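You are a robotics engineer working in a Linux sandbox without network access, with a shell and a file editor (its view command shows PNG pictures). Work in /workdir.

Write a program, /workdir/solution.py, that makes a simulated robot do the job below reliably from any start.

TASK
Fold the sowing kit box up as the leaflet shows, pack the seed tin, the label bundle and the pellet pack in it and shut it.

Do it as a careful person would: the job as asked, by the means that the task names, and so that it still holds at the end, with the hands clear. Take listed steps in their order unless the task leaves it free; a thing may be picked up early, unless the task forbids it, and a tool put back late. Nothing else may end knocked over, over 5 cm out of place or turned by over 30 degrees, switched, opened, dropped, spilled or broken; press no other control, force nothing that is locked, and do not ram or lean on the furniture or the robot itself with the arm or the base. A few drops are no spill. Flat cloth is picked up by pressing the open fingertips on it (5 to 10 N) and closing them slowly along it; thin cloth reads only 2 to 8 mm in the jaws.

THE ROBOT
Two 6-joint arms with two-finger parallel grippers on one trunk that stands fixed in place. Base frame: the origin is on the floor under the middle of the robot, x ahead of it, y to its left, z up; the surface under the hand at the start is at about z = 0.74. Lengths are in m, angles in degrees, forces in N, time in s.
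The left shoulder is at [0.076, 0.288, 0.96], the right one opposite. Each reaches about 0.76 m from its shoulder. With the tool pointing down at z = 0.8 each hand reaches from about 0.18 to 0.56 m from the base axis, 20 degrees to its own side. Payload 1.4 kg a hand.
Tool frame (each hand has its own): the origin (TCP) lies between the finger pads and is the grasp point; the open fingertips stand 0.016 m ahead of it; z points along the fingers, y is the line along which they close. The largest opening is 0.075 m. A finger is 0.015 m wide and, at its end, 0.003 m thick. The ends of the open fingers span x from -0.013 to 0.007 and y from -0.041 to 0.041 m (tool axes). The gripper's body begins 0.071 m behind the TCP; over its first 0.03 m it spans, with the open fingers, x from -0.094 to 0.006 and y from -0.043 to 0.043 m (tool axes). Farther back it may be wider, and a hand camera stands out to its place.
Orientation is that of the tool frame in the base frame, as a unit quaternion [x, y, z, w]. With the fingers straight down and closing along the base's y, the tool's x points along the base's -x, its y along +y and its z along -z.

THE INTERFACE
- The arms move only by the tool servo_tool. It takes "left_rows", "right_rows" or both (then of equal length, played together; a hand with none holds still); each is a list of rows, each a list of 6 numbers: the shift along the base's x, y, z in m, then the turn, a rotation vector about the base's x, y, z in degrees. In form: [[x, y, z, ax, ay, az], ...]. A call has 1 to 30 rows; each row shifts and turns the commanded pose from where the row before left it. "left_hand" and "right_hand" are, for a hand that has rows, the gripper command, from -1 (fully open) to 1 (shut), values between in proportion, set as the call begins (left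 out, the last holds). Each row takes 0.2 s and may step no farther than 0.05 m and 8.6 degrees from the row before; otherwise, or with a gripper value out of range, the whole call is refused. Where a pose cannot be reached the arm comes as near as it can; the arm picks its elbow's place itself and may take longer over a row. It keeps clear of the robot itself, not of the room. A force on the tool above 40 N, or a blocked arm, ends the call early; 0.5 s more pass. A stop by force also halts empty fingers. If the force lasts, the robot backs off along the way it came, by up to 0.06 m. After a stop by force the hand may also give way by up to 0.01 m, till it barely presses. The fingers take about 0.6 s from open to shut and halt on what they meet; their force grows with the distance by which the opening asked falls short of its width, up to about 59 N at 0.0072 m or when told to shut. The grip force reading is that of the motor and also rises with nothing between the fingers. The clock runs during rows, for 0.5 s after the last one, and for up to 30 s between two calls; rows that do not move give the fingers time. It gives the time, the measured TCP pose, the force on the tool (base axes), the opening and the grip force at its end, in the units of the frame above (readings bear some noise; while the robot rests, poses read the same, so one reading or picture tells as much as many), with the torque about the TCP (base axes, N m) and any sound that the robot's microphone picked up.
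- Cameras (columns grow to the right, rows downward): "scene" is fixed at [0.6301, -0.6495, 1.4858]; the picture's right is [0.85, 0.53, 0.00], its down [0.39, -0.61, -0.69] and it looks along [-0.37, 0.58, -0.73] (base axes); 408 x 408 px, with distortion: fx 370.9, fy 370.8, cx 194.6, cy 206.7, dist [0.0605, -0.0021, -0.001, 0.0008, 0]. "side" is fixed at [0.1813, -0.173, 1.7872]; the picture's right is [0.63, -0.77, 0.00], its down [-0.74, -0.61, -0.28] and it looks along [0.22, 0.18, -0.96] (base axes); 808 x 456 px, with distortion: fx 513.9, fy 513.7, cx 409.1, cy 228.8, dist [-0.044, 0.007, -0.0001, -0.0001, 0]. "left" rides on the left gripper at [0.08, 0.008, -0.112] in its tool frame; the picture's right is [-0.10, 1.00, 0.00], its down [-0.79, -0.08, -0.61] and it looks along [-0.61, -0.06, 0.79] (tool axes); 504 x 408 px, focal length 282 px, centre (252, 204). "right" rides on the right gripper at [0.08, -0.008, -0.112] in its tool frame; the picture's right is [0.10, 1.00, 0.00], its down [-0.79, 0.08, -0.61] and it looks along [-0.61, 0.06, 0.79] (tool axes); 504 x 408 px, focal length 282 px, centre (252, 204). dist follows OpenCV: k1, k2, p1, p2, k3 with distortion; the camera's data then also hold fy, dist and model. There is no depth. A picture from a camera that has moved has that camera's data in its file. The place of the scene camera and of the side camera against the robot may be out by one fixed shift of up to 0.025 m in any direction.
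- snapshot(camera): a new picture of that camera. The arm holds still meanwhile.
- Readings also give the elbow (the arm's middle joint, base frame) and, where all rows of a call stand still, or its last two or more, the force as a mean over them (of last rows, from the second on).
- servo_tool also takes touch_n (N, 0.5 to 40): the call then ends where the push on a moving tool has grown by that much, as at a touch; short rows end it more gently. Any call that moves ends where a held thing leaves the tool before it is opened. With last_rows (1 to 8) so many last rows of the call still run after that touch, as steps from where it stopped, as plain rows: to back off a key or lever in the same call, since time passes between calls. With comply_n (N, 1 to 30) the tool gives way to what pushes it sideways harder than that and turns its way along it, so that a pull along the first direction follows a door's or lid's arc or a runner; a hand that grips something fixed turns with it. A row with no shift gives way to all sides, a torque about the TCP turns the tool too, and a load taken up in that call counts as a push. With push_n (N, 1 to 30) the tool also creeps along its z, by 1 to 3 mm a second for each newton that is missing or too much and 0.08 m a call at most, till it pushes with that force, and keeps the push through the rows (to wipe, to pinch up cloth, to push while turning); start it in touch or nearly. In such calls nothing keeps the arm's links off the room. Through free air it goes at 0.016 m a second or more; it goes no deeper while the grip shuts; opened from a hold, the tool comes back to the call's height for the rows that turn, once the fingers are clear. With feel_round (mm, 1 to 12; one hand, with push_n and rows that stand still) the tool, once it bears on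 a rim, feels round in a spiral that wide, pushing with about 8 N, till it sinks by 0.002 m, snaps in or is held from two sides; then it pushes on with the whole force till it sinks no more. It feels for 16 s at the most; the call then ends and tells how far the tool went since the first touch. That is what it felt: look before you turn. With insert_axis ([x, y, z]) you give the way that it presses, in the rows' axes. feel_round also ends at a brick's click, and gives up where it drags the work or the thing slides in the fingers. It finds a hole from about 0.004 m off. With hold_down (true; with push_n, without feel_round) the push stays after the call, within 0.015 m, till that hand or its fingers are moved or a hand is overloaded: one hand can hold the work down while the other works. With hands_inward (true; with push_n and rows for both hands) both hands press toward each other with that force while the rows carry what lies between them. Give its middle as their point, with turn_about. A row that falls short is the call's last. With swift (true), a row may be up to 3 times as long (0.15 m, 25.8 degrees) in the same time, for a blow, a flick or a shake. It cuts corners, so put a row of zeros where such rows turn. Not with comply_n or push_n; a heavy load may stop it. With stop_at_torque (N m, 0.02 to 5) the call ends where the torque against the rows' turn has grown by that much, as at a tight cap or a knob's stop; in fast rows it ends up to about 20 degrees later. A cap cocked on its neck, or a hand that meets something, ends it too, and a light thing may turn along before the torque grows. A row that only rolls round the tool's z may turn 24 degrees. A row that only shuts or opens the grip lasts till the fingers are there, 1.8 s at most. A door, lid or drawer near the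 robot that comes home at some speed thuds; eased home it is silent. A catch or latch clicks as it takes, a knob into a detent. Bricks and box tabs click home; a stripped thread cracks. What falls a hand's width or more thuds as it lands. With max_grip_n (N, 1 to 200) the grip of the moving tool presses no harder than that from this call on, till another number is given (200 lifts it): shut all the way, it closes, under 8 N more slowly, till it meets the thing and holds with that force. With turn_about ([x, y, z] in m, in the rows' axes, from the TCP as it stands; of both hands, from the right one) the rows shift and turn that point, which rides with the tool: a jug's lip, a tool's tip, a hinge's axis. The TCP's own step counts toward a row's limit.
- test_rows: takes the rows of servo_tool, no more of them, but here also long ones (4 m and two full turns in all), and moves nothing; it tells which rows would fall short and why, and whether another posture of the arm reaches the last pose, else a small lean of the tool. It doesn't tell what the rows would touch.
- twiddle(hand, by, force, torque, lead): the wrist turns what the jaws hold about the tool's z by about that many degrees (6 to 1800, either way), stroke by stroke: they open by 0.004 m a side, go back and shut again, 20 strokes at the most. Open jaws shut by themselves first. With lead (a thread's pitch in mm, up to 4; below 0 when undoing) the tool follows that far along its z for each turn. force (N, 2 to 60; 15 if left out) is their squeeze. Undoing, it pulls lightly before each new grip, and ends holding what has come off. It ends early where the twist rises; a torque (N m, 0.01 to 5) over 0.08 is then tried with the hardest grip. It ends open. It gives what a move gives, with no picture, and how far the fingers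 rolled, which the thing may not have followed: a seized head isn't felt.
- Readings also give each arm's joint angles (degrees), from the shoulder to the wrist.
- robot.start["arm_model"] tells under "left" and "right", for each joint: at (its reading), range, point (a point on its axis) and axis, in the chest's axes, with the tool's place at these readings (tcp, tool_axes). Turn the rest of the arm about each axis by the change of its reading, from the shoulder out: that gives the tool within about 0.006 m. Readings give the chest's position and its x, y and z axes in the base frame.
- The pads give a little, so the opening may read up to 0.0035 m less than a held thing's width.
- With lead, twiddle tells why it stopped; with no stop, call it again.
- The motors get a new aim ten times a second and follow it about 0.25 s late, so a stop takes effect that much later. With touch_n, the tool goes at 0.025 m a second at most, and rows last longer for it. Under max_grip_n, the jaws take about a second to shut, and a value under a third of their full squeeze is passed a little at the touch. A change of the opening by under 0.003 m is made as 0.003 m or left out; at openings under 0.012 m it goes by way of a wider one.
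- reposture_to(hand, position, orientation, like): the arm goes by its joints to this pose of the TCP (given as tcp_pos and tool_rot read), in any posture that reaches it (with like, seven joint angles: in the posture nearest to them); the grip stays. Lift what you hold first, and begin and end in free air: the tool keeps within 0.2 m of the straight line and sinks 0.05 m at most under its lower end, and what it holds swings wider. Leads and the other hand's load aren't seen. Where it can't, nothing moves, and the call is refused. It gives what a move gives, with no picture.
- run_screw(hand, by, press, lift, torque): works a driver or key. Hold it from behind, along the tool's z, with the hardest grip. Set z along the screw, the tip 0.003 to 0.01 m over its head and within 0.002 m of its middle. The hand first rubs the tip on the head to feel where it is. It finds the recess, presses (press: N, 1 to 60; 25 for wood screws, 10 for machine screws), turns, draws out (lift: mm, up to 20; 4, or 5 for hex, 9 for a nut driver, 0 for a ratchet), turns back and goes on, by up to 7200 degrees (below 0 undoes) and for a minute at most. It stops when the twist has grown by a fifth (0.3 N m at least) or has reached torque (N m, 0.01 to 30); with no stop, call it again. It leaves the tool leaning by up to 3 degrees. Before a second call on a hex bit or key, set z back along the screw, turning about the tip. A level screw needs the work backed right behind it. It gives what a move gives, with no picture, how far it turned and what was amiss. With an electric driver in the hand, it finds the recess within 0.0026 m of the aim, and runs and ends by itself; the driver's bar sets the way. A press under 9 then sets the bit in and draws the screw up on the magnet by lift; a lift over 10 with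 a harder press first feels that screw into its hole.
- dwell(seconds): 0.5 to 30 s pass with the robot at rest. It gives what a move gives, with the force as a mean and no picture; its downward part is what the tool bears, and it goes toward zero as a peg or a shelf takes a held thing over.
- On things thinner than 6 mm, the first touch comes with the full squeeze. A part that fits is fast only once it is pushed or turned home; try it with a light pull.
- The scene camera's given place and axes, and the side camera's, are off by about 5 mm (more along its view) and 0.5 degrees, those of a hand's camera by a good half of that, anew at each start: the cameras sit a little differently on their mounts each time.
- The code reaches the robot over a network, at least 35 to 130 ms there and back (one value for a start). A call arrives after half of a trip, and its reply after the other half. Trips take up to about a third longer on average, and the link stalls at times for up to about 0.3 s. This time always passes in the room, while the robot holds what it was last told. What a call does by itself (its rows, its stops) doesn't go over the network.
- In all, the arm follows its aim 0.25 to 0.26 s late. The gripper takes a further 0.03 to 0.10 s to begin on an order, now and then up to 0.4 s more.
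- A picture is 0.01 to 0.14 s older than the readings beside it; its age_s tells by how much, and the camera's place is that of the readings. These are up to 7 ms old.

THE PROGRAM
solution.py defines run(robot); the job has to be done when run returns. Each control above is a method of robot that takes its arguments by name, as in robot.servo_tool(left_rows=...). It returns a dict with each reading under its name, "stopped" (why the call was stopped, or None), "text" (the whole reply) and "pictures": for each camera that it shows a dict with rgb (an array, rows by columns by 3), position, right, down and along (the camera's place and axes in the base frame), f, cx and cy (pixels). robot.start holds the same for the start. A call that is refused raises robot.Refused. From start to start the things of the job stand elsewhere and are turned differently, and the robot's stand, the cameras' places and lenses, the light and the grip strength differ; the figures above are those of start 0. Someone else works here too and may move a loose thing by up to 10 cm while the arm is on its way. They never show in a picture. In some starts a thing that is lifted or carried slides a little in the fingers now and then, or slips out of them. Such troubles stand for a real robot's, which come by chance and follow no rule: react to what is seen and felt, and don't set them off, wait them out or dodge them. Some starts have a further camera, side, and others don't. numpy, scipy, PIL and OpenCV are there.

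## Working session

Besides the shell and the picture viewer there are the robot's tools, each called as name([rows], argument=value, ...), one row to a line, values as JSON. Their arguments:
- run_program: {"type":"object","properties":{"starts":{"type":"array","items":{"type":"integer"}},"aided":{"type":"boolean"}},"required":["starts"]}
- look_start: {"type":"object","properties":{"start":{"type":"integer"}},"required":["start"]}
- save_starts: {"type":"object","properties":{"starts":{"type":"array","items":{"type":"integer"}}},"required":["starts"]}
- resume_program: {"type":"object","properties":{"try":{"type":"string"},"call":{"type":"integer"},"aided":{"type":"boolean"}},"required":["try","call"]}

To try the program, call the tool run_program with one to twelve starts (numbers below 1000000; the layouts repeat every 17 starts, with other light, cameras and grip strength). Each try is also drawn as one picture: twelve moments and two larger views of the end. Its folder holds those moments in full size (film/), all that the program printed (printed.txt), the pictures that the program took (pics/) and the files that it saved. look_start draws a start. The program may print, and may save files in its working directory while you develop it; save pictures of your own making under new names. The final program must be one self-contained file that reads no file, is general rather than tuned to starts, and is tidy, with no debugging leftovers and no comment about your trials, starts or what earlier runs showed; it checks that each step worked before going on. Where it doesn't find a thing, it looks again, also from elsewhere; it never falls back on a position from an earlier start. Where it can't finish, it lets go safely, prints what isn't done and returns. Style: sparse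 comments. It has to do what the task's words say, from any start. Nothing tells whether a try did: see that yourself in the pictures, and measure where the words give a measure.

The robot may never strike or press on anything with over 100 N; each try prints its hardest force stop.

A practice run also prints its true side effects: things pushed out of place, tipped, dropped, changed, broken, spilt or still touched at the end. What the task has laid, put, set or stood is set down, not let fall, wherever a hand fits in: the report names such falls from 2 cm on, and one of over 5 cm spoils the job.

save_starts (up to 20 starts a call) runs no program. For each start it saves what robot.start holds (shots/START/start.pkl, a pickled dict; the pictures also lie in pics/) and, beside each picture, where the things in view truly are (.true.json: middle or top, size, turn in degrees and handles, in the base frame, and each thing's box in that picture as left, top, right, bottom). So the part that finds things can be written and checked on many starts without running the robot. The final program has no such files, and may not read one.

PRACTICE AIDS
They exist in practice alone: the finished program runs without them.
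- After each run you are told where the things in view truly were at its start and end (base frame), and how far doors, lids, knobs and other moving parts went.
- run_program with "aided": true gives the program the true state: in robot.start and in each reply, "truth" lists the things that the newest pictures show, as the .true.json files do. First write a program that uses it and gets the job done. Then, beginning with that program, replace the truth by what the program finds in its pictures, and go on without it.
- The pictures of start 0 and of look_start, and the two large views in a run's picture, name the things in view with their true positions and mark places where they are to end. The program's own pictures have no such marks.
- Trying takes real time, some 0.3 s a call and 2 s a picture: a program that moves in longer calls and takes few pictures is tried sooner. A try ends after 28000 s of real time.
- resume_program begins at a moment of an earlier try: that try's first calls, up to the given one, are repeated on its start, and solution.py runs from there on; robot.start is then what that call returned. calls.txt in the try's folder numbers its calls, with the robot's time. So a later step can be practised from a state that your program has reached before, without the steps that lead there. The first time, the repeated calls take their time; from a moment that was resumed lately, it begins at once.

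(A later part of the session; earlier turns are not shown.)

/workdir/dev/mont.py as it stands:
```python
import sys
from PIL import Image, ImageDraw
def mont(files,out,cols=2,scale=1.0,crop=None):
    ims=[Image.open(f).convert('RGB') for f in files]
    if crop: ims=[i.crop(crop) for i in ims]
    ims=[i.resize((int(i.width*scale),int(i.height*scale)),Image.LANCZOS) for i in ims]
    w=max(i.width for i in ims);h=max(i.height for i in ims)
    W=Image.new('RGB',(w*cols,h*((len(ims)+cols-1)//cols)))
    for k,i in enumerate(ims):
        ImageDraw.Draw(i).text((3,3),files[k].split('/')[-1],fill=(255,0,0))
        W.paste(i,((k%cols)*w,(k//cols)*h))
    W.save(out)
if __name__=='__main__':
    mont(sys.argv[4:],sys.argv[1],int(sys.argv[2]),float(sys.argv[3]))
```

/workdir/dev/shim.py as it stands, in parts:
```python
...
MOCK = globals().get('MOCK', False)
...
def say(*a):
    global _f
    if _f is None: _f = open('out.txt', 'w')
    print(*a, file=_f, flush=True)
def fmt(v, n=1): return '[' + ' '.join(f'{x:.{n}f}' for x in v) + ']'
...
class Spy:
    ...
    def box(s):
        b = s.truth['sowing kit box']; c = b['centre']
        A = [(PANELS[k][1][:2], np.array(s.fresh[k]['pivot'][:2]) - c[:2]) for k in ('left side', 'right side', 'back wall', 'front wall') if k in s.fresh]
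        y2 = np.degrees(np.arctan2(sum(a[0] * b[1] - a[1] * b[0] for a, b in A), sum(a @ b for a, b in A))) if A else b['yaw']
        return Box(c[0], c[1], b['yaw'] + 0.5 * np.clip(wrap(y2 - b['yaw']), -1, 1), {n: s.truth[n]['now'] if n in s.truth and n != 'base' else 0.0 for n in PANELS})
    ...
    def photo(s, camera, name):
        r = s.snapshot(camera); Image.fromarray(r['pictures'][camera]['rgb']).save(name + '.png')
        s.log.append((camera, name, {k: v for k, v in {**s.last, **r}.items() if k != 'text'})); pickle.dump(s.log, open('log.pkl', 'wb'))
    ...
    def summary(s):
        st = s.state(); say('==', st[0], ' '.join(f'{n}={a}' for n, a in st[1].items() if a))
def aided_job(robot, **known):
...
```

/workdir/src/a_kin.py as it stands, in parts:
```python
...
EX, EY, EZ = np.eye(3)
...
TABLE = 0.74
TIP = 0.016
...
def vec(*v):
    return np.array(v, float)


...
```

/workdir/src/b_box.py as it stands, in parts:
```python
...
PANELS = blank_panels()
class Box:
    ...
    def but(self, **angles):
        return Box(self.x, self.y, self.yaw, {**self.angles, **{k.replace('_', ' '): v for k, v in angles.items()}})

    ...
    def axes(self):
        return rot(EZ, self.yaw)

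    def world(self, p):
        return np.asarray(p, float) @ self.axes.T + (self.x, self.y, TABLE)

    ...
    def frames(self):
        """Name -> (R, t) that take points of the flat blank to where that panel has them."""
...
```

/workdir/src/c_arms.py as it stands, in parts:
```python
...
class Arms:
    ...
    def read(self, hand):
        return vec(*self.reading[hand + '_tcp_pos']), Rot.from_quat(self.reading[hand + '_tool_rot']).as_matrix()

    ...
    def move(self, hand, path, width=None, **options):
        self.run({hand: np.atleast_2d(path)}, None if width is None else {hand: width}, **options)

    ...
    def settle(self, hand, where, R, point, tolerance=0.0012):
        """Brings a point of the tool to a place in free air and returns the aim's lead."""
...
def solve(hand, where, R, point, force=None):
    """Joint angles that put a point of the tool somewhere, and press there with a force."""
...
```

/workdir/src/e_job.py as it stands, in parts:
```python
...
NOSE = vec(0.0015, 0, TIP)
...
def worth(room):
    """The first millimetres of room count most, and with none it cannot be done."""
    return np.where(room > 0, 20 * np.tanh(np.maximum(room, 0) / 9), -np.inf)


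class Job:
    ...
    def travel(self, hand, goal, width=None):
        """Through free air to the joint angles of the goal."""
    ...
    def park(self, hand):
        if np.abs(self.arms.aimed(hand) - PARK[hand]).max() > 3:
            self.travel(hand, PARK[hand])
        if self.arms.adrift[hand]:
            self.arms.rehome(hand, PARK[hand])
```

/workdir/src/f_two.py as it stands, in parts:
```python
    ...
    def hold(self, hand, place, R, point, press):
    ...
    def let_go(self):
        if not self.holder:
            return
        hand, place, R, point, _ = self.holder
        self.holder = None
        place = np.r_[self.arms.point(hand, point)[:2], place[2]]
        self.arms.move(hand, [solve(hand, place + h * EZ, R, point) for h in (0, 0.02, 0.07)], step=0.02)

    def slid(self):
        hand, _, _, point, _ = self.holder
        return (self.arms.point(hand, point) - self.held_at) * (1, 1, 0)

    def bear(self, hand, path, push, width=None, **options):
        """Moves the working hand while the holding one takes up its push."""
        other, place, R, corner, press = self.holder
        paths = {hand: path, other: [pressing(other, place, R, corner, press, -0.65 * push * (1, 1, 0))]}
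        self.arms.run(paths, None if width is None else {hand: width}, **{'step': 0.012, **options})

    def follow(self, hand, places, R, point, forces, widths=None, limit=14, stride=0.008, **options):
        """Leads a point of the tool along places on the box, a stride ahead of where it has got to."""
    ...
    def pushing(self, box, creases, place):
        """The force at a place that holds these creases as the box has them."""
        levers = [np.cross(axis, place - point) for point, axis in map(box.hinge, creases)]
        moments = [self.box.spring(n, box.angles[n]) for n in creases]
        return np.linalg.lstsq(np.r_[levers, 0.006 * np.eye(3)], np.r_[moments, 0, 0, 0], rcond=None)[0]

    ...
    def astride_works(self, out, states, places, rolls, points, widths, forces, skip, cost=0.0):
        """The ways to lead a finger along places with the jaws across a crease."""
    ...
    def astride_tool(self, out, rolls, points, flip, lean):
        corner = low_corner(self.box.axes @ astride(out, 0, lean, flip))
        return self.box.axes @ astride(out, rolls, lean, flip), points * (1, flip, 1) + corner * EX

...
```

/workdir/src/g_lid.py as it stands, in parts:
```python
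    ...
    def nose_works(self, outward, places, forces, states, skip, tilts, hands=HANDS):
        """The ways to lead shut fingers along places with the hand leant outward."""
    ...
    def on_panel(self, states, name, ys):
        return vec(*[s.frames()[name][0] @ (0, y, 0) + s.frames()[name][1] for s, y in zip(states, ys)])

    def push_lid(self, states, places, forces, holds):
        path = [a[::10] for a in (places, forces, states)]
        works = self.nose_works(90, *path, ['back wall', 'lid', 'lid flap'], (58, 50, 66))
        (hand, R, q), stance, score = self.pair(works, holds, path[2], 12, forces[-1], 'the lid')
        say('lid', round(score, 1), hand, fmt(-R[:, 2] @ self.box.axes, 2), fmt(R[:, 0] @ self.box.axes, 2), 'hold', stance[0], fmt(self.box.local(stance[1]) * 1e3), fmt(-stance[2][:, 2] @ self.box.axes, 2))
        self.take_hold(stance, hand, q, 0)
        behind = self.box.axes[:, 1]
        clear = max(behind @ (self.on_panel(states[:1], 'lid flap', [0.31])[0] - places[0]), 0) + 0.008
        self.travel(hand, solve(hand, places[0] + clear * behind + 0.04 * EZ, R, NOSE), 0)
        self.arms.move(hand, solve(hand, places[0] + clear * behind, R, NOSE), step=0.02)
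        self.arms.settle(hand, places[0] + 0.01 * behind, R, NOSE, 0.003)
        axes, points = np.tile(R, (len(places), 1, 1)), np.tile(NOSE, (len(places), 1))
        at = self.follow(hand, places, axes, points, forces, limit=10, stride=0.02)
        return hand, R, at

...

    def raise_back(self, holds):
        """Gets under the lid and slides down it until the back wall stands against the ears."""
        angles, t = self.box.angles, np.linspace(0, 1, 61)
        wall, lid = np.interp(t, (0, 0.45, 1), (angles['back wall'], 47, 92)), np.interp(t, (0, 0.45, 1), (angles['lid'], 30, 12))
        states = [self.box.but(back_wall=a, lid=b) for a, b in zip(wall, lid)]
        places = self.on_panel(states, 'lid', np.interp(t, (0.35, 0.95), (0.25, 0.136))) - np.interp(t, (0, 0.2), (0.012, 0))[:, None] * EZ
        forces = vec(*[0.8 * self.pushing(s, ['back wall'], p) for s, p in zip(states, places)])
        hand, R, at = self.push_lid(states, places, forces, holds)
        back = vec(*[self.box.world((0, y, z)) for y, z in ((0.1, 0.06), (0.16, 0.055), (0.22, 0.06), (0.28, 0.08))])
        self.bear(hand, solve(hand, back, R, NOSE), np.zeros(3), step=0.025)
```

```bash
cd /workdir && ./oe | cut -c1-175 | grep -E "^[^#]|[A-Z]=|stopped|out of|box"
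```

```text
== box 365 -47 3.1 FW=89 WT=86 IW=93 LF=60 LS=89 LFE=90 LBE=82 LLW=101 RS=89 RFE=90 RBE=80 RLW=99
lid 16.8 left 1 10 hold right [0.0 -15.0 3.0] [-0.19 -0.17 0.97]
#677 R[5 -11 73] w0 f[0 -1 1]  box 365 -47 3.0
#682 L[-1 281 16] w30 f[0 0 0]  box 365 -47 3.1
#684 L[4 280 16] w3 f[0 -1 -1]  box 365 -47 2.9
jaws 0.0026
#686 L[4 281 16] w3 f[-1 0 1] R[-1 -15 2] w0 f[-1 0 -9] LF=59 box 365 -47 3.1 | err 0 0 [1 -2 1] ff [0 0 1.0] felt [-0.8 1.3 1.2]
#687 L[2 274 49] w3 f[0 0 1] R[-1 -16 2] w0 f[0 0 -8] L=5 LF=61 | err 10 10 [3 -2 1] slid [0 -1 0] ff [0 -0.2 1.0] felt [-1.1 1.7 3.8]
#688 L[3 261 81] w3 f[1 -1 1] R[-1 -16 2] w0 f[1 0 -8] L=10 | err 20 20 [2 0 0] slid [0 -1 0] ff [0 -0.4 0.9] felt [-0.9 0.9 4.3]
#689 L[3 243 112] w3 f[2 -2 1] R[-1 -16 2] w0 f[-1 0 -8] L=13 LF=60 box 365 -46 3.1 | err 30 31 [3 1 -3] ff [0 -0.5 0.9] felt [-0.7 0.4 3.2]
#690 L[4 220 138] w3 f[2 -1 0] R[-1 -16 2] w0 f[0 0 -9] L=21 | err 41 41 [2 1 -1] ff [0 -0.7 0.7] felt [-0.6 -0.1 3.4]
#691 L[3 196 158] w3 f[2 -1 0] R[-1 -16 2] w0 f[0 -1 -7] L=32 LF=52 RBE=81 | err 51 51 [2 0 0] ff [0 -0.8 0.6] felt [-0.5 -0.3 3.1]
#692 L[4 173 172] w3 f[3 -2 2] R[-1 -15 2] w0 f[0 0 -6] BW=26 L=41 LF=42 box 365 -46 3.0 | err 60 60 [1 -1 1] ff [0 -0.9 0.5] felt [-0.6 -0.5 3.0]
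#693 L[6 265 75] w3 f[0 0 0] R[-1 -16 2] w0 f[0 -1 -7] L=14 LF=58 box 364 -45 3.9
#694 L[5 265 72] w40 f[0 0 0] LF=59
#696 L[-8 276 139] w40 f[0 1 0] BW=7
== box 364 -45 3.9 FW=89 WT=86 IW=93 BW=7 L=14 LF=59 LS=89 LFE=90 LBE=82 LLW=101 RS=89 RFE=90 RBE=81 RLW=99
lid 19.1 left [0.00 0.85 0.53] [-1.00 0.00 0.00] hold right [0.0 -15.0 3.0] [-0.50 0.03 0.87]
#698 L[-8 277 76] w0 f[1 1 0] BW=4 L=13 LF=60
#701 L[-3 254 37] w0 f[2 0 -2] BW=5
#702 L[0 253 37] w0 f[0 -1 0] BW=6
#704 L[-3 237 57] w0 f[-1 0 1] R[-2 -15 2] w0 f[0 0 -8] BW=10 L=18 | err 3 3 [2 1 0] slid [-1 2 0] ff [0 -0.1 0.2] felt [-0.1 0.2 -0.3]
#705 L[-2 230 76] w0 f[0 -1 1] R[-1 -16 2] w0 f[-1 0 -7] BW=13 L=21 | err 6 6 [1 -1 0] slid [-1 1 0] ff [0 -0.2 0.3] felt [-0.2 0.7 0.1]
#706 L[0 216 100] w0 f[-1 -2 2] R[-1 -16 2] w0 f[-1 0 -9] BW=18 L=26 | err 10 10 [0 1 -1] slid [0 1 0] ff [0 -0.3 0.4] felt [-0.6 0.6 0]
#707 L[-1 202 120] w0 f[-1 -1 1] R[-1 -15 2] w0 f[0 -1 -6] BW=22 L=31 box 364 -46 3.9 | err 14 14 [0 1 -1] slid [-1 1 0] ff [0 -0.4 0.5] felt [-1.2 1.2 0.0]
#708 L[-1 186 133] w0 f[-1 -2 0] R[-1 -16 2] w0 f[0 -1 -9] BW=24 L=38 | err 18 18 [1 -1 1] ff [0 -0.6 0.5] felt [-1.5 1.3 0.4]
#709 L[-1 163 144] w0 f[2 0 0] R[-1 -16 2] w0 f[0 -1 -8] BW=26 L=47 RBE=82 | err 22 22 [1 1 0] ff [0 -0.7 0.4] felt [-0.9 0.7 0.0]
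#710 L[2 138 145] w0 f[1 -1 0] R[-1 -16 2] w0 f[-1 -1 -8] L=57 | err 26 26 [-2 3 -3] ff [0 -0.9 0.4] felt [-1.1 0.4 -0.9]
#711 L[1 120 132] w0 f[0 -1 -1] R[-1 -16 2] w0 f[0 -1 -8] L=66 | err 32 32 [-1 1 -2] ff [0 -1.1 0.4] felt [-1.7 0.9 -1.5]
#712 L[0 106 116] w0 f[0 -2 -1] R[0 -16 2] w0 f[2 -2 -7] L=74 | err 38 38 [0 0 -1] ff [0 -1.4 0.4] felt [-1.6 1 -1.8]
#713 L[0 94 99] w0 f[1 -2 -2] R[0 -16 2] w0 f[0 -2 -8] BW=27 L=84 LBE=85 RBE=86 | err 44 44 [0 0 0] ff [0 -1.8 0.3] felt [-1.1 -0.4 -2.2]
#714 L[2 80 94] w0 f[1 -3 -5] R[0 -16 2] w0 f[-1 0 -9] BW=37 L=82 LBE=126 RBE=129 RLW=100 box 364 -46 3.8 | err 51 47 [-2 4 -15] ff [0 -2.4 0.2] felt [-0.9 -3.9 -6.8]
#715 L[2 76 74] w0 f[0 -3 -4] R[-1 -13 2] w0 f[2 2 -7] BW=20 L=110 LF=50 LBE=145 LLW=114 RBE=145 RLW=114 | err 54 54 [-3 8 -3] slid [-1 3 0] ff [0 -2.8 0.1] felt [-1.4 -0.2 -5
#716 L[2 76 65] w0 f[-1 -3 -5] R[-1 -15 2] w0 f[0 1 -8] BW=12 L=120 LF=28 LBE=150 RBE=150 | err 60 56 [-2 -1 -4] ff [0 -3.4 -0.2] felt [-1.7 -0.7 -6.8]
#717 L[2 75 62] w0 f[0 -4 -5] R[-1 -15 2] w0 f[0 0 -8] BW=9 L=125 LF=15 LBE=153 RBE=153 | err 60 60 [-3 0 -1] slid [-1 1 0] ff [0 -3.4 -0.2] felt [-2 -2.1 -7.3]
#718 L[-6 282 79] w0 f[1 1 0] R[-1 -15 2] w0 f[-1 0 -9] BW=14 L=62 LF=39 LBE=85 LLW=101 RBE=86 RLW=99
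== box 364 -46 3.8 FW=89 WT=86 IW=93 BW=14 L=62 LF=39 LS=89 LFE=90 LBE=85 LLW=101 RS=89 RFE=90 RBE=86 RLW=99
== box 364 -46 3.8 FW=89 WT=86 IW=93 BW=14 L=62 LF=39 LS=89 LFE=90 LBE=85 LLW=101 RS=89 RFE=90 RBE=86 RLW=99
```

```bash
cd /workdir && python - <<'P'
s=open('/workdir/src/g_lid.py').read()
a=s.index("    def raise_back(self, holds):")
s=s[:a]+'''    def raise_back(self, holds):
        """Gets under the lid, goes down it to its crease and pushes the back wall up against the ears."""
        angles, t = self.box.angles, np.linspace(0, 3, 91)
        wall = np.interp(t, (0, 1, 1.5, 2, 3), (angles['back wall'], 26, 10, 6, 93))
        lid = np.interp(t, (0, 1, 1.5, 2, 2.4), (angles['lid'], 44, 60, 57, 29))
        states = [self.box.but(back_wall=a, lid=b) for a, b in zip(wall, lid)]
        places = self.on_panel(states, 'lid', np.interp(t, (1, 2), (0.25, 0.1275))) - np.interp(t, (0, 0.5), (0.012, 0))[:, None] * EZ
        places[60:] = self.on_panel(states[60:], 'back wall', np.interp(wall[60:], (6, 40, 70), (0.127, 0.124, 0.117)))
        places[:, 2] = np.maximum(places[:, 2], TABLE + 0.005)
        forces = vec(*[0.8 * self.pushing(s, ['back wall' if k >= 60 else 'lid'], p) for k, (s, p) in enumerate(zip(states, places))])
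        forces[45:60] = np.linspace(forces[45], forces[60], 15)
        forces[57:72] -= 2.5 * self.box.axes[:, 1]
        hand, R, at = self.push_lid(states, places, forces, holds)
        back = vec(*[self.box.world((0, y, z)) for y, z in ((0.1, 0.04), (0.14, 0.035), (0.19, 0.06), (0.22, 0.1))])
        self.bear(hand, solve(hand, back, R, NOSE), np.zeros(3), step=0.025)
'''
open('/workdir/src/g_lid.py','w').write(s)
P
cat > dev/t10.py <<'P'
def run(robot):
    spy,job=aided_job(robot)
    def see(**k):
        if MOCK: job.box=job.box.but(**k)
        else: job.see()
    H=[(0,-0.015),(0,-0.03),(0,0),(0.02,-0.02),(-0.02,-0.02)]
    job.raise_back(H);see()
    job.let_go();job.park('left');job.park('right');job.see()
    spy.photo('scene','a')
P
./mk dev/t10.py 0 053 696; grep -v err /tmp/dry/out.txt | grep -v '^#' | head
```

```text
dry ok, calls 25
== box 364 -45 3.9 FW=89 WT=86 IW=93 BW=7 L=14 LF=59 LS=89 LFE=90 LBE=82 LLW=101 RS=89 RFE=90 RBE=81 RLW=99
lid 8.7 left [-0.20 0.74 0.64] [-0.98 -0.09 -0.20] hold right [-20.0 -20.0 3.0] [-0.20 -0.17 0.97]
```

```bash
cd /workdir && python - <<'P'
s=open('/workdir/src/g_lid.py').read()
s=s.replace("        at = self.follow(hand, places, axes, points, forces, limit=10, stride=0.02)\n",
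"        self.follow(hand, places[:61], axes, points, forces, limit=10, stride=0.025)\n        at = self.follow(hand, places[60:], axes, points, forces[60:], limit=11, stride=0.009)\n")
open('/workdir/src/g_lid.py','w').write(s)
P
./mk dev/t10.py 0 053 696
```

```text
dry ok, calls 26
```

resume_program(try="runs/053_start0", call=696, aided=true)

```text
start 0: the program ran to its end; ended at 1224 s after 31 calls; force stops 0; side effects: none; picture: runs/054_start0/film.png
truly, at the start (base frame, m): sowing kit box middle [0.406, 0.093, 0.741], turned 16.0 degrees; seed tin middle [0.613, -0.158, 0.75], turned 118.0 degrees; sowing kit box inside top [0.406, 0.094, 0.743], turned 16.0 degrees; label bundle middle [0.431, -0.2, 0.749], turned -17.0 degrees; pellet pack middle [0.342, -0.332, 0.75], turned -178.0 degrees; sowing kit box left side middle [0.305, 0.063, 0.741], turned to -0.0 degrees (shut 90.0, open 0.0); sowing kit box left back ear middle [0.277, 0.159, 0.741], turned to 0.0 degrees (shut 90.0, open 0.0); sowing kit box left front ear middle [0.334, -0.036, 0.741], turned to -0.0 degrees (shut 90.0, open 0.0); sowing kit box back wall middle [0.378, 0.189, 0.741], turned to -0.0 degrees (shut 90.0, open 0.0); sowing kit box front wall middle [0.435, -0.004, 0.741], turned to -0.0 degrees (shut 90.0, open 0.0); sowing kit box wall top middle [0.442, -0.03, 0.741], turned to -0.0 degrees (shut 90.0, open 0.0); sowing kit box inner wall middle [0.45, -0.056, 0.741], turned to 0.0 degrees (shut 90.0, open 0.0); sowing kit box right side middle [0.508, 0.122, 0.741], turned to -0.0 degrees (shut 90.0, open 0.0); sowing kit box left lid wing middle [0.258, 0.257, 0.741], turned to 0.0 degrees (shut 90.0, open 0.0); sowing kit box lid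 middle [0.351, 0.281, 0.741], turned to 0.0 degrees (shut 90.0, open 0.0); sowing kit box right back ear middle [0.479, 0.218, 0.741], turned to 0.0 degrees (shut 90.0, open 0.0)
truly, at the end (base frame, m): sowing kit box middle [0.367, -0.057, 0.741], turned 0.0 degrees; seed tin middle [0.613, -0.158, 0.75], turned 118.0 degrees; sowing kit box inside top [0.367, -0.056, 0.743], turned 0.0 degrees; label bundle middle [0.431, -0.2, 0.749], turned -17.0 degrees; pellet pack middle [0.342, -0.332, 0.75], turned -178.0 degrees; sowing kit box lid flap middle [0.367, 0.126, 0.906], turned to 60.2 degrees (shut 90.0, open 0.0); sowing kit box wall top middle [0.367, -0.131, 0.79], turned to 86.2 degrees (shut 90.0, open 0.0); sowing kit box lid middle [0.367, 0.097, 0.829], turned to 24.1 degrees (shut 90.0, open 0.0); sowing kit box front wall middle [0.367, -0.134, 0.766], turned to 89.4 degrees (shut 90.0, open 0.0); sowing kit box left lid wing middle [0.294, 0.084, 0.841], turned to 100.7 degrees (shut 90.0, open 0.0); sowing kit box inner wall middle [0.367, -0.127, 0.766], turned to 92.9 degrees (shut 90.0, open 0.0); sowing kit box right lid wing middle [0.442, 0.083, 0.841], turned to 98.9 degrees (shut 90.0, open 0.0); sowing kit box left side middle [0.285, -0.057, 0.766], turned to 88.9 degrees (shut 90.0, open 0.0); sowing kit box right side middle [0.449, -0.058, 0.766], turned to 88.9 degrees (shut 90.0, open 0.0); leaflet middle [0.672, 0.172, 0.873], turned -79.0 degrees; sowing kit box back wall middle [0.367, 0.039, 0.755], turned to 33.6 degrees (shut 90.0, open 0.0)
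truly, parts that move: sowing kit box left side turns from 90 (shut) to 0 (open) degrees: -0 at the start, -0 to 89 on the way, 88.9 at the end; sowing kit box left back ear turns from 90 (shut) to 0 (open) degrees: 0 at the start, 0 to 89.2 on the way, 83.7 at the end; sowing kit box left front ear turns from 90 (shut) to 0 (open) degrees: -0 at the start, -0 to -0 on the way, -0 at the end; sowing kit box back wall turns from 90 (shut) to 0 (open) degrees: -0 at the start, -0.1 to 84.7 on the way, 33.6 at the end; sowing kit box front wall turns from 90 (shut) to 0 (open) degrees: -0 at the start, -0 to 89.4 on the way, 89.4 at the end; sowing kit box wall top turns from 90 (shut) to 0 (open) degrees: -0 at the start, -0 to 86.3 on the way, 86.2 at the end; sowing kit box inner wall turns from 90 (shut) to 0 (open) degrees: 0 at the start, 0 to 92.9 on the way, 92.9 at the end; sowing kit box right side turns from 90 (shut) to 0 (open) degrees: -0 at the start, -0 to 89 on the way, 88.9 at the end
```

```bash
cd /workdir && ./oe | cut -c1-175 | grep -E "^[^#]|[A-Z]=|stopped|out of|box"
```

```text
== box 364 -45 3.9 FW=89 WT=86 IW=93 BW=7 L=14 LF=59 LS=89 LFE=90 LBE=82 LLW=101 RS=89 RFE=90 RBE=81 RLW=99
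lid 8.7 left [-0.20 0.74 0.64] [-0.98 -0.09 -0.20] hold right [-20.0 -20.0 3.0] [-0.20 -0.17 0.97]
#702 L[-7 246 36] w0 f[1 0 0] R[-1 -16 2] w0 f[-1 -1 -8] L=15 | err 0 0 [6 -3 2] slid [-1 1 0] ff [0 0 0.2] felt [-0.1 -0.4 -1.4]
#703 L[-3 233 65] w0 f[0 0 1] R[-1 -15 2] w0 f[0 -1 -6] BW=12 L=20 | err 6 6 [2 1 1] slid [-1 2 0] ff [0 -0.2 0.3] felt [-1.1 1.5 -0.1]
#704 L[-3 221 92] w0 f[2 0 0] R[0 -16 2] w0 f[0 -2 -8] BW=17 L=25 box 364 -46 3.9 | err 12 12 [3 -1 -1] ff [0 -0.3 0.4] felt [-0.4 0.9 -0.1]
#705 L[-2 203 112] w0 f[0 0 0] R[-1 -15 2] w0 f[1 0 -8] BW=21 L=31 | err 18 19 [1 3 0] slid [-1 1 0] ff [0 -0.5 0.5] felt [-0.5 0.9 -0.3]
#706 L[-1 181 131] w0 f[0 0 1] R[-1 -15 2] w0 f[1 0 -8] BW=25 L=39 | err 26 26 [1 -1 1] slid [-1 1 0] ff [0 -0.8 0.4] felt [-0.9 1.5 0.5]
#707 L[0 162 136] w0 f[0 -2 0] R[-1 -16 2] w0 f[0 -1 -8] L=47 | err 32 31 [0 1 -5] ff [0 -1.1 0.4] felt [-0.1 -1.3 -1.9]
#708 L[4 155 110] w0 f[-1 -1 -2] R[-2 -14 2] w0 f[1 0 -8] BW=24 | err 37 37 [-5 5 -2] slid [-1 2 0] ff [0 -1.4 0.5] felt [-0.7 -0.7 -1.9]
#709 L[1 152 81] w0 f[-1 -1 -1] R[-1 -15 2] w0 f[0 -1 -7] BW=22 L=45 box 364 -46 3.8 | err 43 43 [-1 -1 -2] slid [0 1 0] ff [0 -2 0.8] felt [-1.1 -1.3 -2.6]
#710 L[-2 143 52] w0 f[1 -1 -1] R[-2 -14 2] w0 f[2 1 -6] L=42 | err 49 49 [1 3 1] slid [-1 2 0] ff [0 -1.6 0.7] felt [-1 0 -2.3]
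#711 L[3 140 31] w0 f[3 -4 -5] R[0 -15 2] w0 f[-1 1 -8] BW=4 L=61 box 364 -47 3.1 | err 55 54 [-5 -4 -3] ff [0 -0.7 0.5] felt [-1.2 -1.8 -5.2]
#712 L[-9 128 3] w0 f[1 -1 -1] R[-1 -10 2] w0 f[1 1 -7] BW=15 L=47 LF=58 box 366 -56 0.9 | err 60 60 [1 6 2] slid [0 -4 0] ff [0 -2.5 0.4] felt [-1.7 3.8 -0.8]
#713 L[-15 128 8] w0 f[0 0 1] R[-1 -9 2] w0 f[-3 2 -9] BW=16 L=45 | err 0 2 [7 6 -3] slid [0 -4 0] ff [0 -2.5 0.4] felt [-0.9 2.5 0.1]
#714 L[-11 127 23] w0 f[0 0 2] R[0 -12 2] w0 f[-1 -1 -8] BW=21 L=43 | err 6 7 [4 -1 -3] slid [1 -7 0] ff [0 -3.2 1.7] felt [-0.7 2.3 0.0]
#715 L[-11 124 26] w0 f[2 -5 2] R[0 -12 2] w0 f[0 0 -10] BW=24 L=42 box 366 -56 0.2 | err 11 9 [3 -5 3] slid [1 -7 0] ff [0 -4.2 2.3] felt [-0.4 -1.9 -0.6]
#716 L[-10 123 27] w0 f[1 -4 1] R[-1 -10 2] w0 f[1 2 -9] BW=26 L=43 box 367 -57 0.0 | err 13 10 [0 -5 6] slid [0 -5 0] ff [0 -2.1 2.3] felt [-0.7 -1.2 0.5]
#717 L[-11 122 28] w0 f[0 -5 2] R[-1 -10 2] w0 f[0 3 -9] BW=27 L=41 RBE=82 | err 14 10 [1 -7 6] slid [1 -5 0] ff [0 -2.2 2.3] felt [-0.8 -2.2 1.4]
#718 L[-10 118 33] w0 f[1 -5 1] R[-1 -10 2] w0 f[1 3 -10] BW=35 L=31 LBE=84 RBE=84 | err 14 13 [0 -3 1] slid [1 -6 0] ff [0 -2.2 2.3] felt [-0.5 -3.9 0.2]
#719 L[-8 102 44] w0 f[2 -3 0] R[-1 -9 2] w0 f[0 3 -9] BW=61 L=28 LBE=87 RBE=87 box 367 -58 -0.1 | err 17 21 [-1 9 -8] slid [1 -5 0] ff [0 -2.9 2.1] felt [-0.3 -2.1 -0.1]
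#720 L[-8 83 51] w0 f[1 -5 -1] R[-1 -9 2] w0 f[0 2 -8] BW=85 L=14 LF=64 LBE=89 RBE=89 | err 26 30 [1 8 -10] slid [1 -6 0] ff [0 -4.5 0.9] felt [-0.2 -2.2 -2.5]
#721 L[-25 234 96] w0 f[-1 0 1] R[-1 -10 2] w0 f[0 2 -8] BW=34 L=24 LF=60 LBE=84 RBE=84
== box 367 -58 -0.1 FW=89 WT=86 IW=93 BW=34 L=24 LF=60 LS=89 LFE=90 LBE=84 LLW=101 RS=89 RFE=90 RBE=84 RLW=99
#723 R[-3 -11 72] w0 f[1 0 0]  box 367 -57 -0.1
== box 367 -57 -0.1 FW=89 WT=86 IW=93 BW=34 L=24 LF=60 LS=89 LFE=90 LBE=84 LLW=101 RS=89 RFE=90 RBE=84 RLW=99
```

```bash
cd /workdir && python - <<'P'
s=open('/workdir/src/f_two.py').read()
s=s.replace("""    def bear(self, hand, path, push, width=None, **options):""","""    def bear(self, hand, path, push, width=None, share=0.65, **options):""")
s=s.replace("press, -0.65 * push * (1, 1, 0))]}","press, -share * push * (1, 1, 0))]}")
open('/workdir/src/f_two.py','w').write(s)
s=open('/workdir/src/g_lid.py').read()
s+='''
    def shut_lid(self):
        """One hand's open fingers hold the back wall up and the lid half down; the other tucks the flap in."""
        arms, box = self.arms, self.box
        angles, behind = box.angles, box.axes[:, 1]
        wall = np.linspace(angles['back wall'], 91, 31)
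        rising = [box.but(back_wall=a) for a in wall]
        places = self.on_panel(rising, 'back wall', 0 * wall + 0.112) + np.interp(wall, (30, 90), (0.007, 0.003))[:, None] * (behind - EZ) * 0.7
        forces = np.interp(wall, (wall[0], 91), (2.5, 5))[:, None] * -behind + np.interp(wall, (40, 91), (1.5, -1))[:, None] * EZ
        t = np.linspace(0, 1, 41)
        tucking = [box.but(back_wall=87, lid=a, lid_flap=b) for a, b in zip(np.interp(t, (0, 0.6, 1), (63, 69, 81)), np.interp(t, (0, 0.6), (angles['lid flap'], 106)))]
        spots = self.on_panel(tucking, 'lid flap', 0 * t + 0.293) - 0.002 * vec(*[s.frames()['lid flap'][0][:, 2] for s in tucking])
        pushes = vec(*[0.8 * self.pushing(s, ['lid flap'], p) for s, p in zip(tucking, spots)])
        ridge = box.world(vec(0, -0.066, 0.053))
        rolls, widths = vec(-58, -58, -58, -45, -14), vec(0, 0, 0, 0.048, 0.048)
        points = np.c_[0 * widths, widths / 2 + 0.0015, 0 * widths + TIP]
        keys = [0, 15, 30, 30, 30]
        backs = self.astride_works(EY, [rising[k] for k in keys[:3]] + tucking[:1] + [box.but(back_wall=90, lid=90, lid_flap=90)], places[keys], rolls, points, widths, 2 * forces[keys], list(PANELS))
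        fronts = self.nose_works(270, np.r_[[ridge], spots[::10]], np.r_[[-12 * EZ], pushes[::10]], rising[:1] + tucking[::10], list(PANELS), (58, 50))
        options = [(worth(a[0]) + worth(b[0]) - a[1] - b[1], a[6], b[6]) for a in backs for b in fronts if a[2] != b[2]]
        score, (hand, flip, lean, _), (other, axes, _) = max(options, key=lambda o: o[0])
        say('shut', round(score, 1), hand, flip, lean, other, fmt(-axes[:, 2] @ box.axes, 2), fmt(axes[:, 0] @ box.axes, 2))
        R, point = self.astride_tool(EY, rolls, points, flip, lean)
        self.let_go()
        self.hold(other, ridge, axes, NOSE, 12)
        self.travel(hand, solve(hand, places[0] + 0.11 * behind + 0.05 * EZ, R[0], point[0]), 0)
        arms.move(hand, solve(hand, places[0] + 0.07 * behind, R[0], point[0]), step=0.02)
        arms.settle(hand, places[0] + 0.012 * behind, R[0], point[0], 0.002)
        self.follow(hand, places, np.tile(R[0], (31, 1, 1)), np.tile(point[0], (31, 1)), forces, limit=11, stride=0.011)
        place = arms.point(hand, point[0])
        place[2] = places[-1, 2]
        for roll, width, push, press in ((-58, 0.016, 6, 0), (-58, 0.032, 6, 0), (-58, 0.048, 6, 1), (-51, 0.048, 6, 2), (-45, 0.048, 6, 3), (-45, 0.048, 1, 4)):
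            tool, tip = self.astride_tool(EY, roll, vec(0, width / 2 + 0.0015, TIP), flip, lean)
            self.bear(hand, [solve(hand, place, tool, tip, -push * behind - press * EZ)] * 2, -push * behind, width)
        start = spots[0] + 0.012 * EZ - 0.008 * behind
        arms.move(other, [solve(other, p + self.slid(), axes, NOSE) for p in (ridge, ridge - 0.045 * behind + 0.01 * EZ, start - 0.04 * behind)], step=0.02)
        shift = self.slid()
        arms.settle(other, start + shift, axes, NOSE, 0.003)
        self.holder, self.held_at = (hand, place, tool, tip, 4), arms.point(hand, tip) - shift
        yield
        self.follow(other, spots, np.tile(axes, (41, 1, 1)), np.tile(NOSE, (41, 1)), pushes, limit=16, stride=0.009, share=1.0)
        yield
        here = arms.point(other, NOSE)
        self.bear(other, [solve(other, here + d, axes, NOSE) for d in (0 * EZ, -0.02 * behind + 0.003 * EZ, -0.03 * behind + 0.05 * EZ)], np.zeros(3))
        yield
        for roll, press in ((-35, 5), (-25, 7), (-14, 9), (-8, 11)):
            tool, tip = self.astride_tool(EY, roll, vec(0, width / 2 + 0.0015, TIP), flip, lean)
            arms.move(hand, solve(hand, place, tool, tip, -press * EZ))
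        yield
        self.holder = None
        arms.move(hand, [solve(hand, place + d, tool, tip) for d in (0 * EZ, 0.01 * behind + 0.01 * EZ, 0.02 * behind + 0.08 * EZ)])
'''
open('/workdir/src/g_lid.py','w').write(s)
P
cat > dev/t11.py <<'P'
def run(robot):
    spy,job=aided_job(robot)
    for i,_ in enumerate(job.shut_lid()):
        spy.photo('scene',f's{i}');spy.summary()
    job.box=job.box.but(back_wall=90,lid=90,lid_flap=90)
    job.park('left');job.park('right');job.see()
    spy.photo('scene','a');spy.summary()
P
./mk dev/t11.py 0 054 727; grep -v err /tmp/dry/out.txt | grep -v '^#' | head; tail -3 runs/054_start0/calls.txt
```

```text
dry ok, calls 41
== box 367 -57 -0.1 FW=89 WT=86 IW=93 BW=34 L=24 LF=60 LS=89 LFE=90 LBE=84 LLW=101 RS=89 RFE=90 RBE=84 RLW=99
shut 36.3 left 1 0 right [-0.00 -0.85 0.53] [-1.00 0.00 -0.00]
== box 367 -57 -0.1 FW=89 WT=86 IW=93 BW=34 L=24 LF=60 LS=89 LFE=90 LBE=84 LLW=101 RS=89 RFE=90 RBE=84 RLW=99
== box 367 -57 -0.1 FW=89 WT=86 IW=93 BW=34 L=24 LF=60 LS=89 LFE=90 LBE=84 LLW=101 RS=89 RFE=90 RBE=84 RLW=99
== box 367 -57 -0.1 FW=89 WT=86 IW=93 BW=34 L=24 LF=60 LS=89 LFE=90 LBE=84 LLW=101 RS=89 RFE=90 RBE=84 RLW=99
== box 367 -57 -0.1 FW=89 WT=86 IW=93 BW=34 L=24 LF=60 LS=89 LFE=90 LBE=84 LLW=101 RS=89 RFE=90 RBE=84 RLW=99
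== box 367 -57 -0.1 FW=89 WT=86 IW=93 BW=34 L=24 LF=60 LS=89 LFE=90 LBE=84 LLW=101 RS=89 RFE=90 RBE=84 RLW=99
725 1223.4 s servo_tool
726 1223.6 s snapshot
727 1223.8 s snapshot
```

resume_program(try="runs/054_start0", call=727, aided=true)

```text
start 0: the program ran to its end; ended at 1282 s after 47 calls; force stops 0; side effects: none; picture: runs/055_start0/film.png
truly, at the start (base frame, m): sowing kit box middle [0.406, 0.093, 0.741], turned 16.0 degrees; seed tin middle [0.613, -0.158, 0.75], turned 118.0 degrees; sowing kit box inside top [0.406, 0.094, 0.743], turned 16.0 degrees; label bundle middle [0.431, -0.2, 0.749], turned -17.0 degrees; pellet pack middle [0.342, -0.332, 0.75], turned -178.0 degrees; sowing kit box left side middle [0.305, 0.063, 0.741], turned to -0.0 degrees (shut 90.0, open 0.0); sowing kit box left back ear middle [0.277, 0.159, 0.741], turned to 0.0 degrees (shut 90.0, open 0.0); sowing kit box left front ear middle [0.334, -0.036, 0.741], turned to -0.0 degrees (shut 90.0, open 0.0); sowing kit box back wall middle [0.378, 0.189, 0.741], turned to -0.0 degrees (shut 90.0, open 0.0); sowing kit box front wall middle [0.435, -0.004, 0.741], turned to -0.0 degrees (shut 90.0, open 0.0); sowing kit box wall top middle [0.442, -0.03, 0.741], turned to -0.0 degrees (shut 90.0, open 0.0); sowing kit box inner wall middle [0.45, -0.056, 0.741], turned to 0.0 degrees (shut 90.0, open 0.0); sowing kit box right side middle [0.508, 0.122, 0.741], turned to -0.0 degrees (shut 90.0, open 0.0); sowing kit box left lid wing middle [0.258, 0.257, 0.741], turned to 0.0 degrees (shut 90.0, open 0.0); sowing kit box lid middle [0.351, 0.281, 0.741], turned to 0.0 degrees (shut 90.0, open 0.0); sowing kit box right back ear middle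 [0.479, 0.218, 0.741], turned to 0.0 degrees (shut 90.0, open 0.0)
truly, at the end (base frame, m): sowing kit box middle [0.364, -0.155, 0.741], turned 0.0 degrees; seed tin middle [0.613, -0.158, 0.75], turned 118.0 degrees; sowing kit box inside top [0.364, -0.154, 0.743], turned 0.0 degrees; label bundle middle [0.431, -0.244, 0.749], turned 0.0 degrees; pellet pack middle [0.342, -0.332, 0.75], turned -178.0 degrees; sowing kit box wall top middle [0.364, -0.229, 0.79], turned to 86.3 degrees (shut 90.0, open 0.0); sowing kit box front wall middle [0.364, -0.232, 0.766], turned to 89.4 degrees (shut 90.0, open 0.0); sowing kit box inner wall middle [0.364, -0.225, 0.766], turned to 92.8 degrees (shut 90.0, open 0.0); sowing kit box left side middle [0.282, -0.156, 0.766], turned to 89.1 degrees (shut 90.0, open 0.0); sowing kit box right side middle [0.445, -0.155, 0.766], turned to 89.1 degrees (shut 90.0, open 0.0); sowing kit box left back ear middle [0.308, -0.08, 0.766], turned to 84.9 degrees (shut 90.0, open 0.0); sowing kit box right back ear middle [0.418, -0.08, 0.766], turned to 84.9 degrees (shut 90.0, open 0.0); sowing kit box lid flap middle [0.363, 0.001, 0.92], turned to 59.9 degrees (shut 90.0, open 0.0); sowing kit box left lid wing middle [0.289, -0.03, 0.848], turned to 100.6 degrees (shut 90.0, open 0.0); sowing kit box right lid wing middle [0.437, -0.029, 0.848], turned to 98.9 degrees (shut 90.0, open 0.0); sowing kit box lid middle [0.363, -0.014, 0.838], turned to 28.0 degrees (shut 90.0, open 0.0)
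truly, parts that move: sowing kit box left side turns from 90 (shut) to 0 (open) degrees: -0 at the start, -0 to 89.1 on the way, 89.1 at the end; sowing kit box left back ear turns from 90 (shut) to 0 (open) degrees: 0 at the start, 0 to 90 on the way, 84.9 at the end; sowing kit box left front ear turns from 90 (shut) to 0 (open) degrees: -0 at the start, -0 to 90.9 on the way, 89.6 at the end; sowing kit box back wall turns from 90 (shut) to 0 (open) degrees: -0 at the start, -0 to 90.5 on the way, 39.4 at the end; sowing kit box front wall turns from 90 (shut) to 0 (open) degrees: -0 at the start, -0 to 90.6 on the way, 89.4 at the end; sowing kit box wall top turns from 90 (shut) to 0 (open) degrees: -0 at the start, -0 to 86.3 on the way, 86.3 at the end; sowing kit box inner wall turns from 90 (shut) to 0 (open) degrees: 0 at the start, 0 to 92.9 on the way, 92.8 at the end; sowing kit box right side turns from 90 (shut) to 0 (open) degrees: -0 at the start, -0 to 89.1 on the way, 89.1 at the end
```

```bash
cd /workdir && ./oe | cut -c1-185; R=$(ls -d runs/* | tail -1); python dev/mont.py pics/m.png 3 1.3 $R/s0.png $R/s1.png $R/s2.png $R/s3.png $R/a.png
```

```text
== box 367 -57 -0.1 FW=89 WT=86 IW=93 BW=34 L=24 LF=60 LS=89 LFE=90 LBE=84 LLW=101 RS=89 RFE=90 RBE=84 RLW=99
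shut 36.3 left 1 0 right [-0.00 -0.85 0.53] [-1.00 0.00 -0.00]
#729 R[-1 -65 125] w0 f[0 1 0]
#730 R[-1 -65 63] w0 f[0 0 -1]
#731 R[-1 -68 48] w0 f[1 1 -3] BW=33
#732 R[-1 -71 45] w0 f[0 -2 -10]
#733 L[-5 223 65] w0 f[0 -1 0]
#734 L[-5 183 16] w0 f[-1 -1 1]
#735 L[-5 124 16] w0 f[1 1 -1]
#736 L[-2 125 16] w0 f[-1 -1 0]  box 367 -58 0.0
#737 L[0 124 17] w0 f[1 -1 0]
#738 L[-5 109 22] w0 f[-2 -2 2] R[-2 -69 45] w0 f[-1 1 -9] BW=37 | err 0 5 [4 4 -5] slid [0 1 0] ff [0 -2.5 1.5] felt [-2.1 2.4 -0.6]
#739 L[-5 100 26] w0 f[0 -1 1] R[-1 -71 45] w0 f[0 0 -10] BW=47 L=25 LBE=86 RBE=86 box 367 -58 0.0 tilt1 | err 14 11 [5 -3 3] slid [0 -1 0] ff [0 -3.7 0.5] felt [-1.9 2.9 0.3]
#740 L[-3 91 30] w0 f[0 -3 1] R[-1 -72 45] w0 f[0 1 -11] BW=61 L=26 LBE=87 RBE=87 box 367 -58 0.0 tilt2 | err 20 18 [4 -1 3] slid [1 -2 0] ff [0 -4.2 -0.1] felt [-1.5 1.8 -0.3]
#741 L[-2 82 32] w0 f[2 -3 0] R[-1 -72 45] w0 f[0 1 -11] FW=90 BW=78 LBE=89 RBE=89 box 367 -58 -0.2 tilt2 | err 27 26 [2 -1 4] slid [1 -2 0] ff [0 -4.8 -0.7] felt [-0.6 -0.1 -0.4]
#742 L[1 80 33] w0 f[0 -4 0] R[-3 -70 45] w0 f[0 2 -10] BW=81 LFE=91 box 368 -59 -0.2 tilt3 | err 30 29 [-3 -1 3] slid [0 -1 0] ff [0 -5 -1.0] felt [-1.2 -0.6 -0.2]
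#743 L[0 78 43] w16 f[1 -5 -2] R[-2 -69 45] w0 f[0 4 -9] FW=91 BW=90 L=28 LBE=90 RBE=90 box 367 -60 -0.2 tilt6
#744 L[-3 108 54] w32 f[0 -1 0] R[-2 -27 31] w0 f[0 0 -6] FW=90 BW=63 L=30 LFE=90 LBE=88 RBE=88 box 365 -104 0.2
#745 L[-3 105 59] w48 f[0 -1 0] R[-2 -27 31] w0 f[-2 1 -7] BW=66 L=33
#746 L[-4 100 57] w48 f[-1 -1 0] R[-2 -27 31] w0 f[-1 1 -6] BW=71 L=34
#747 L[-4 98 54] w48 f[0 0 0] R[-2 -27 31] w0 f[-1 0 -6] BW=76 L=35
#748 L[-5 115 40] w48 f[1 -2 0] R[-1 -29 30] w0 f[0 0 -7] FW=89 BW=66 L=34
#749 R[-4 -55 122] w0 f[0 0 1] BW=48 L=30 LBE=86 RBE=86 box 365 -123 0.4
#750 R[-5 -59 123] w0 f[1 1 1]
#751 R[-3 -60 124] w0 f[0 -1 0]
== box 365 -123 0.4 FW=89 WT=86 IW=93 BW=48 L=30 LF=60 LS=89 LFE=90 LBE=86 LLW=101 RS=89 RFE=90 RBE=86 RLW=99
#753 L[-3 136 38] w48 f[0 0 0] R[-3 -51 111] w0 f[0 1 0] BW=46 box 365 -124 0.9 | err 0 0 [0 0 0] slid [-4 -49 0] ff [0 0.3 -0.7] felt [-0.3 -0.1 -0.3]
#754 L[-3 138 36] w48 f[0 1 1] R[-5 -48 98] w0 f[0 0 0] BW=44 box 365 -124 0.7 | err 7 9 [2 1 4] slid [-3 -47 0] ff [0 1.6 -2.0] felt [-0.4 -0.4 -0.2]
#755 L[-2 139 36] w48 f[0 0 0] R[-4 -36 90] w0 f[0 0 0] BW=43 L=29 LBE=85 | err 17 19 [3 -6 0] slid [-3 -45 0] ff [0 4.3 -2.6] felt [-0.8 -0.3 0.4]
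#756 L[-3 139 36] w48 f[1 1 1] R[-4 -28 86] w0 f[-2 1 -1] RBE=85 box 366 -125 0.1 | err 26 24 [5 -11 -7] slid [0 -47 0] ff [0 6.6 -1.7] felt [-0.4 -0.3 0.5]
#757 L[-2 142 35] w48 f[3 0 0] R[3 -34 78] w0 f[-1 1 1] BW=41 box 365 -126 0.2 | err 29 27 [-3 -2 -4] slid [-1 -44 0] ff [0 6.7 -1.4] felt [-0.8 -1.8 0.6]
#758 L[-1 145 32] w48 f[0 0 1] R[1 -34 70] w0 f[-1 1 1] BW=40 L=28 | err 32 31 [0 1 -2] slid [0 -41 0] ff [0 6.7 -1.2] felt [-0.6 -1.1 0.2]
#759 L[-2 144 34] w48 f[0 1 0] R[2 -32 63] w0 f[1 0 0] | err 36 35 [-2 -4 -2] slid [-1 -42 0] ff [0 6.8 -0.8] felt [-0.5 -0.6 -0.1]
#760 L[-3 142 34] w48 f[-1 -1 0] R[-1 -34 56] w0 f[1 -1 -1] | err 40 38 [1 -5 -3] slid [-2 -44 0] ff [0 6.8 -0.5] felt [-0.4 -1.5 0.2]
#761 L[-3 145 33] w48 f[0 0 1] R[-1 -39 53] w0 f[0 -1 -1] | err 40 40 [1 4 0] slid [-2 -42 0] ff [0 6.8 -0.5] felt [-0.2 -1.5 0.7]
== box 365 -126 0.2 FW=89 WT=86 IW=93 BW=40 L=28 LF=60 LS=89 LFE=90 LBE=85 LLW=101 RS=89 RFE=90 RBE=85 RLW=99
#763 L[-5 142 35] w48 f[0 -1 0] R[-4 -65 102] w0 f[0 -1 2]  box 365 -127 0.2
== box 365 -127 0.2 FW=89 WT=86 IW=93 BW=40 L=28 LF=60 LS=89 LFE=90 LBE=85 LLW=101 RS=89 RFE=90 RBE=85 RLW=99
#765 L[-6 144 30] w48 f[1 -1 0] BW=42 L=29 box 366 -129 1.0
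#766 L[-6 150 23] w48 f[1 -1 1] BW=45 L=30 LBE=86 RBE=86 box 365 -133 1.1
#767 L[-7 156 15] w48 f[-1 1 0] BW=47 L=31 box 366 -142 0.7
#768 L[-1 158 12] w48 f[-1 0 -1] BW=45 L=38 box 364 -149 0.0
== box 364 -149 0.0 FW=89 WT=86 IW=93 BW=45 L=38 LF=60 LS=89 LFE=90 LBE=86 LLW=101 RS=89 RFE=90 RBE=86 RLW=99
#770 L[-1 174 112] w48 f[0 0 0] BW=48 L=32 box 364 -155 0.2
#771 L[-1 538 242] w48 f[-1 0 -1] BW=39 L=28 LBE=85 RBE=85
#772 R[-1 -225 242] w0 f[-1 1 0]  box 364 -155 0.1
== box 364 -155 0.1 FW=89 WT=86 IW=93 BW=39 L=28 LF=60 LS=89 LFE=90 LBE=85 LLW=101 RS=89 RFE=90 RBE=85 RLW=99
== box 364 -155 0.1 FW=89 WT=86 IW=93 BW=39 L=28 LF=60 LS=89 LFE=90 LBE=85 LLW=101 RS=89 RFE=90 RBE=85 RLW=99
```

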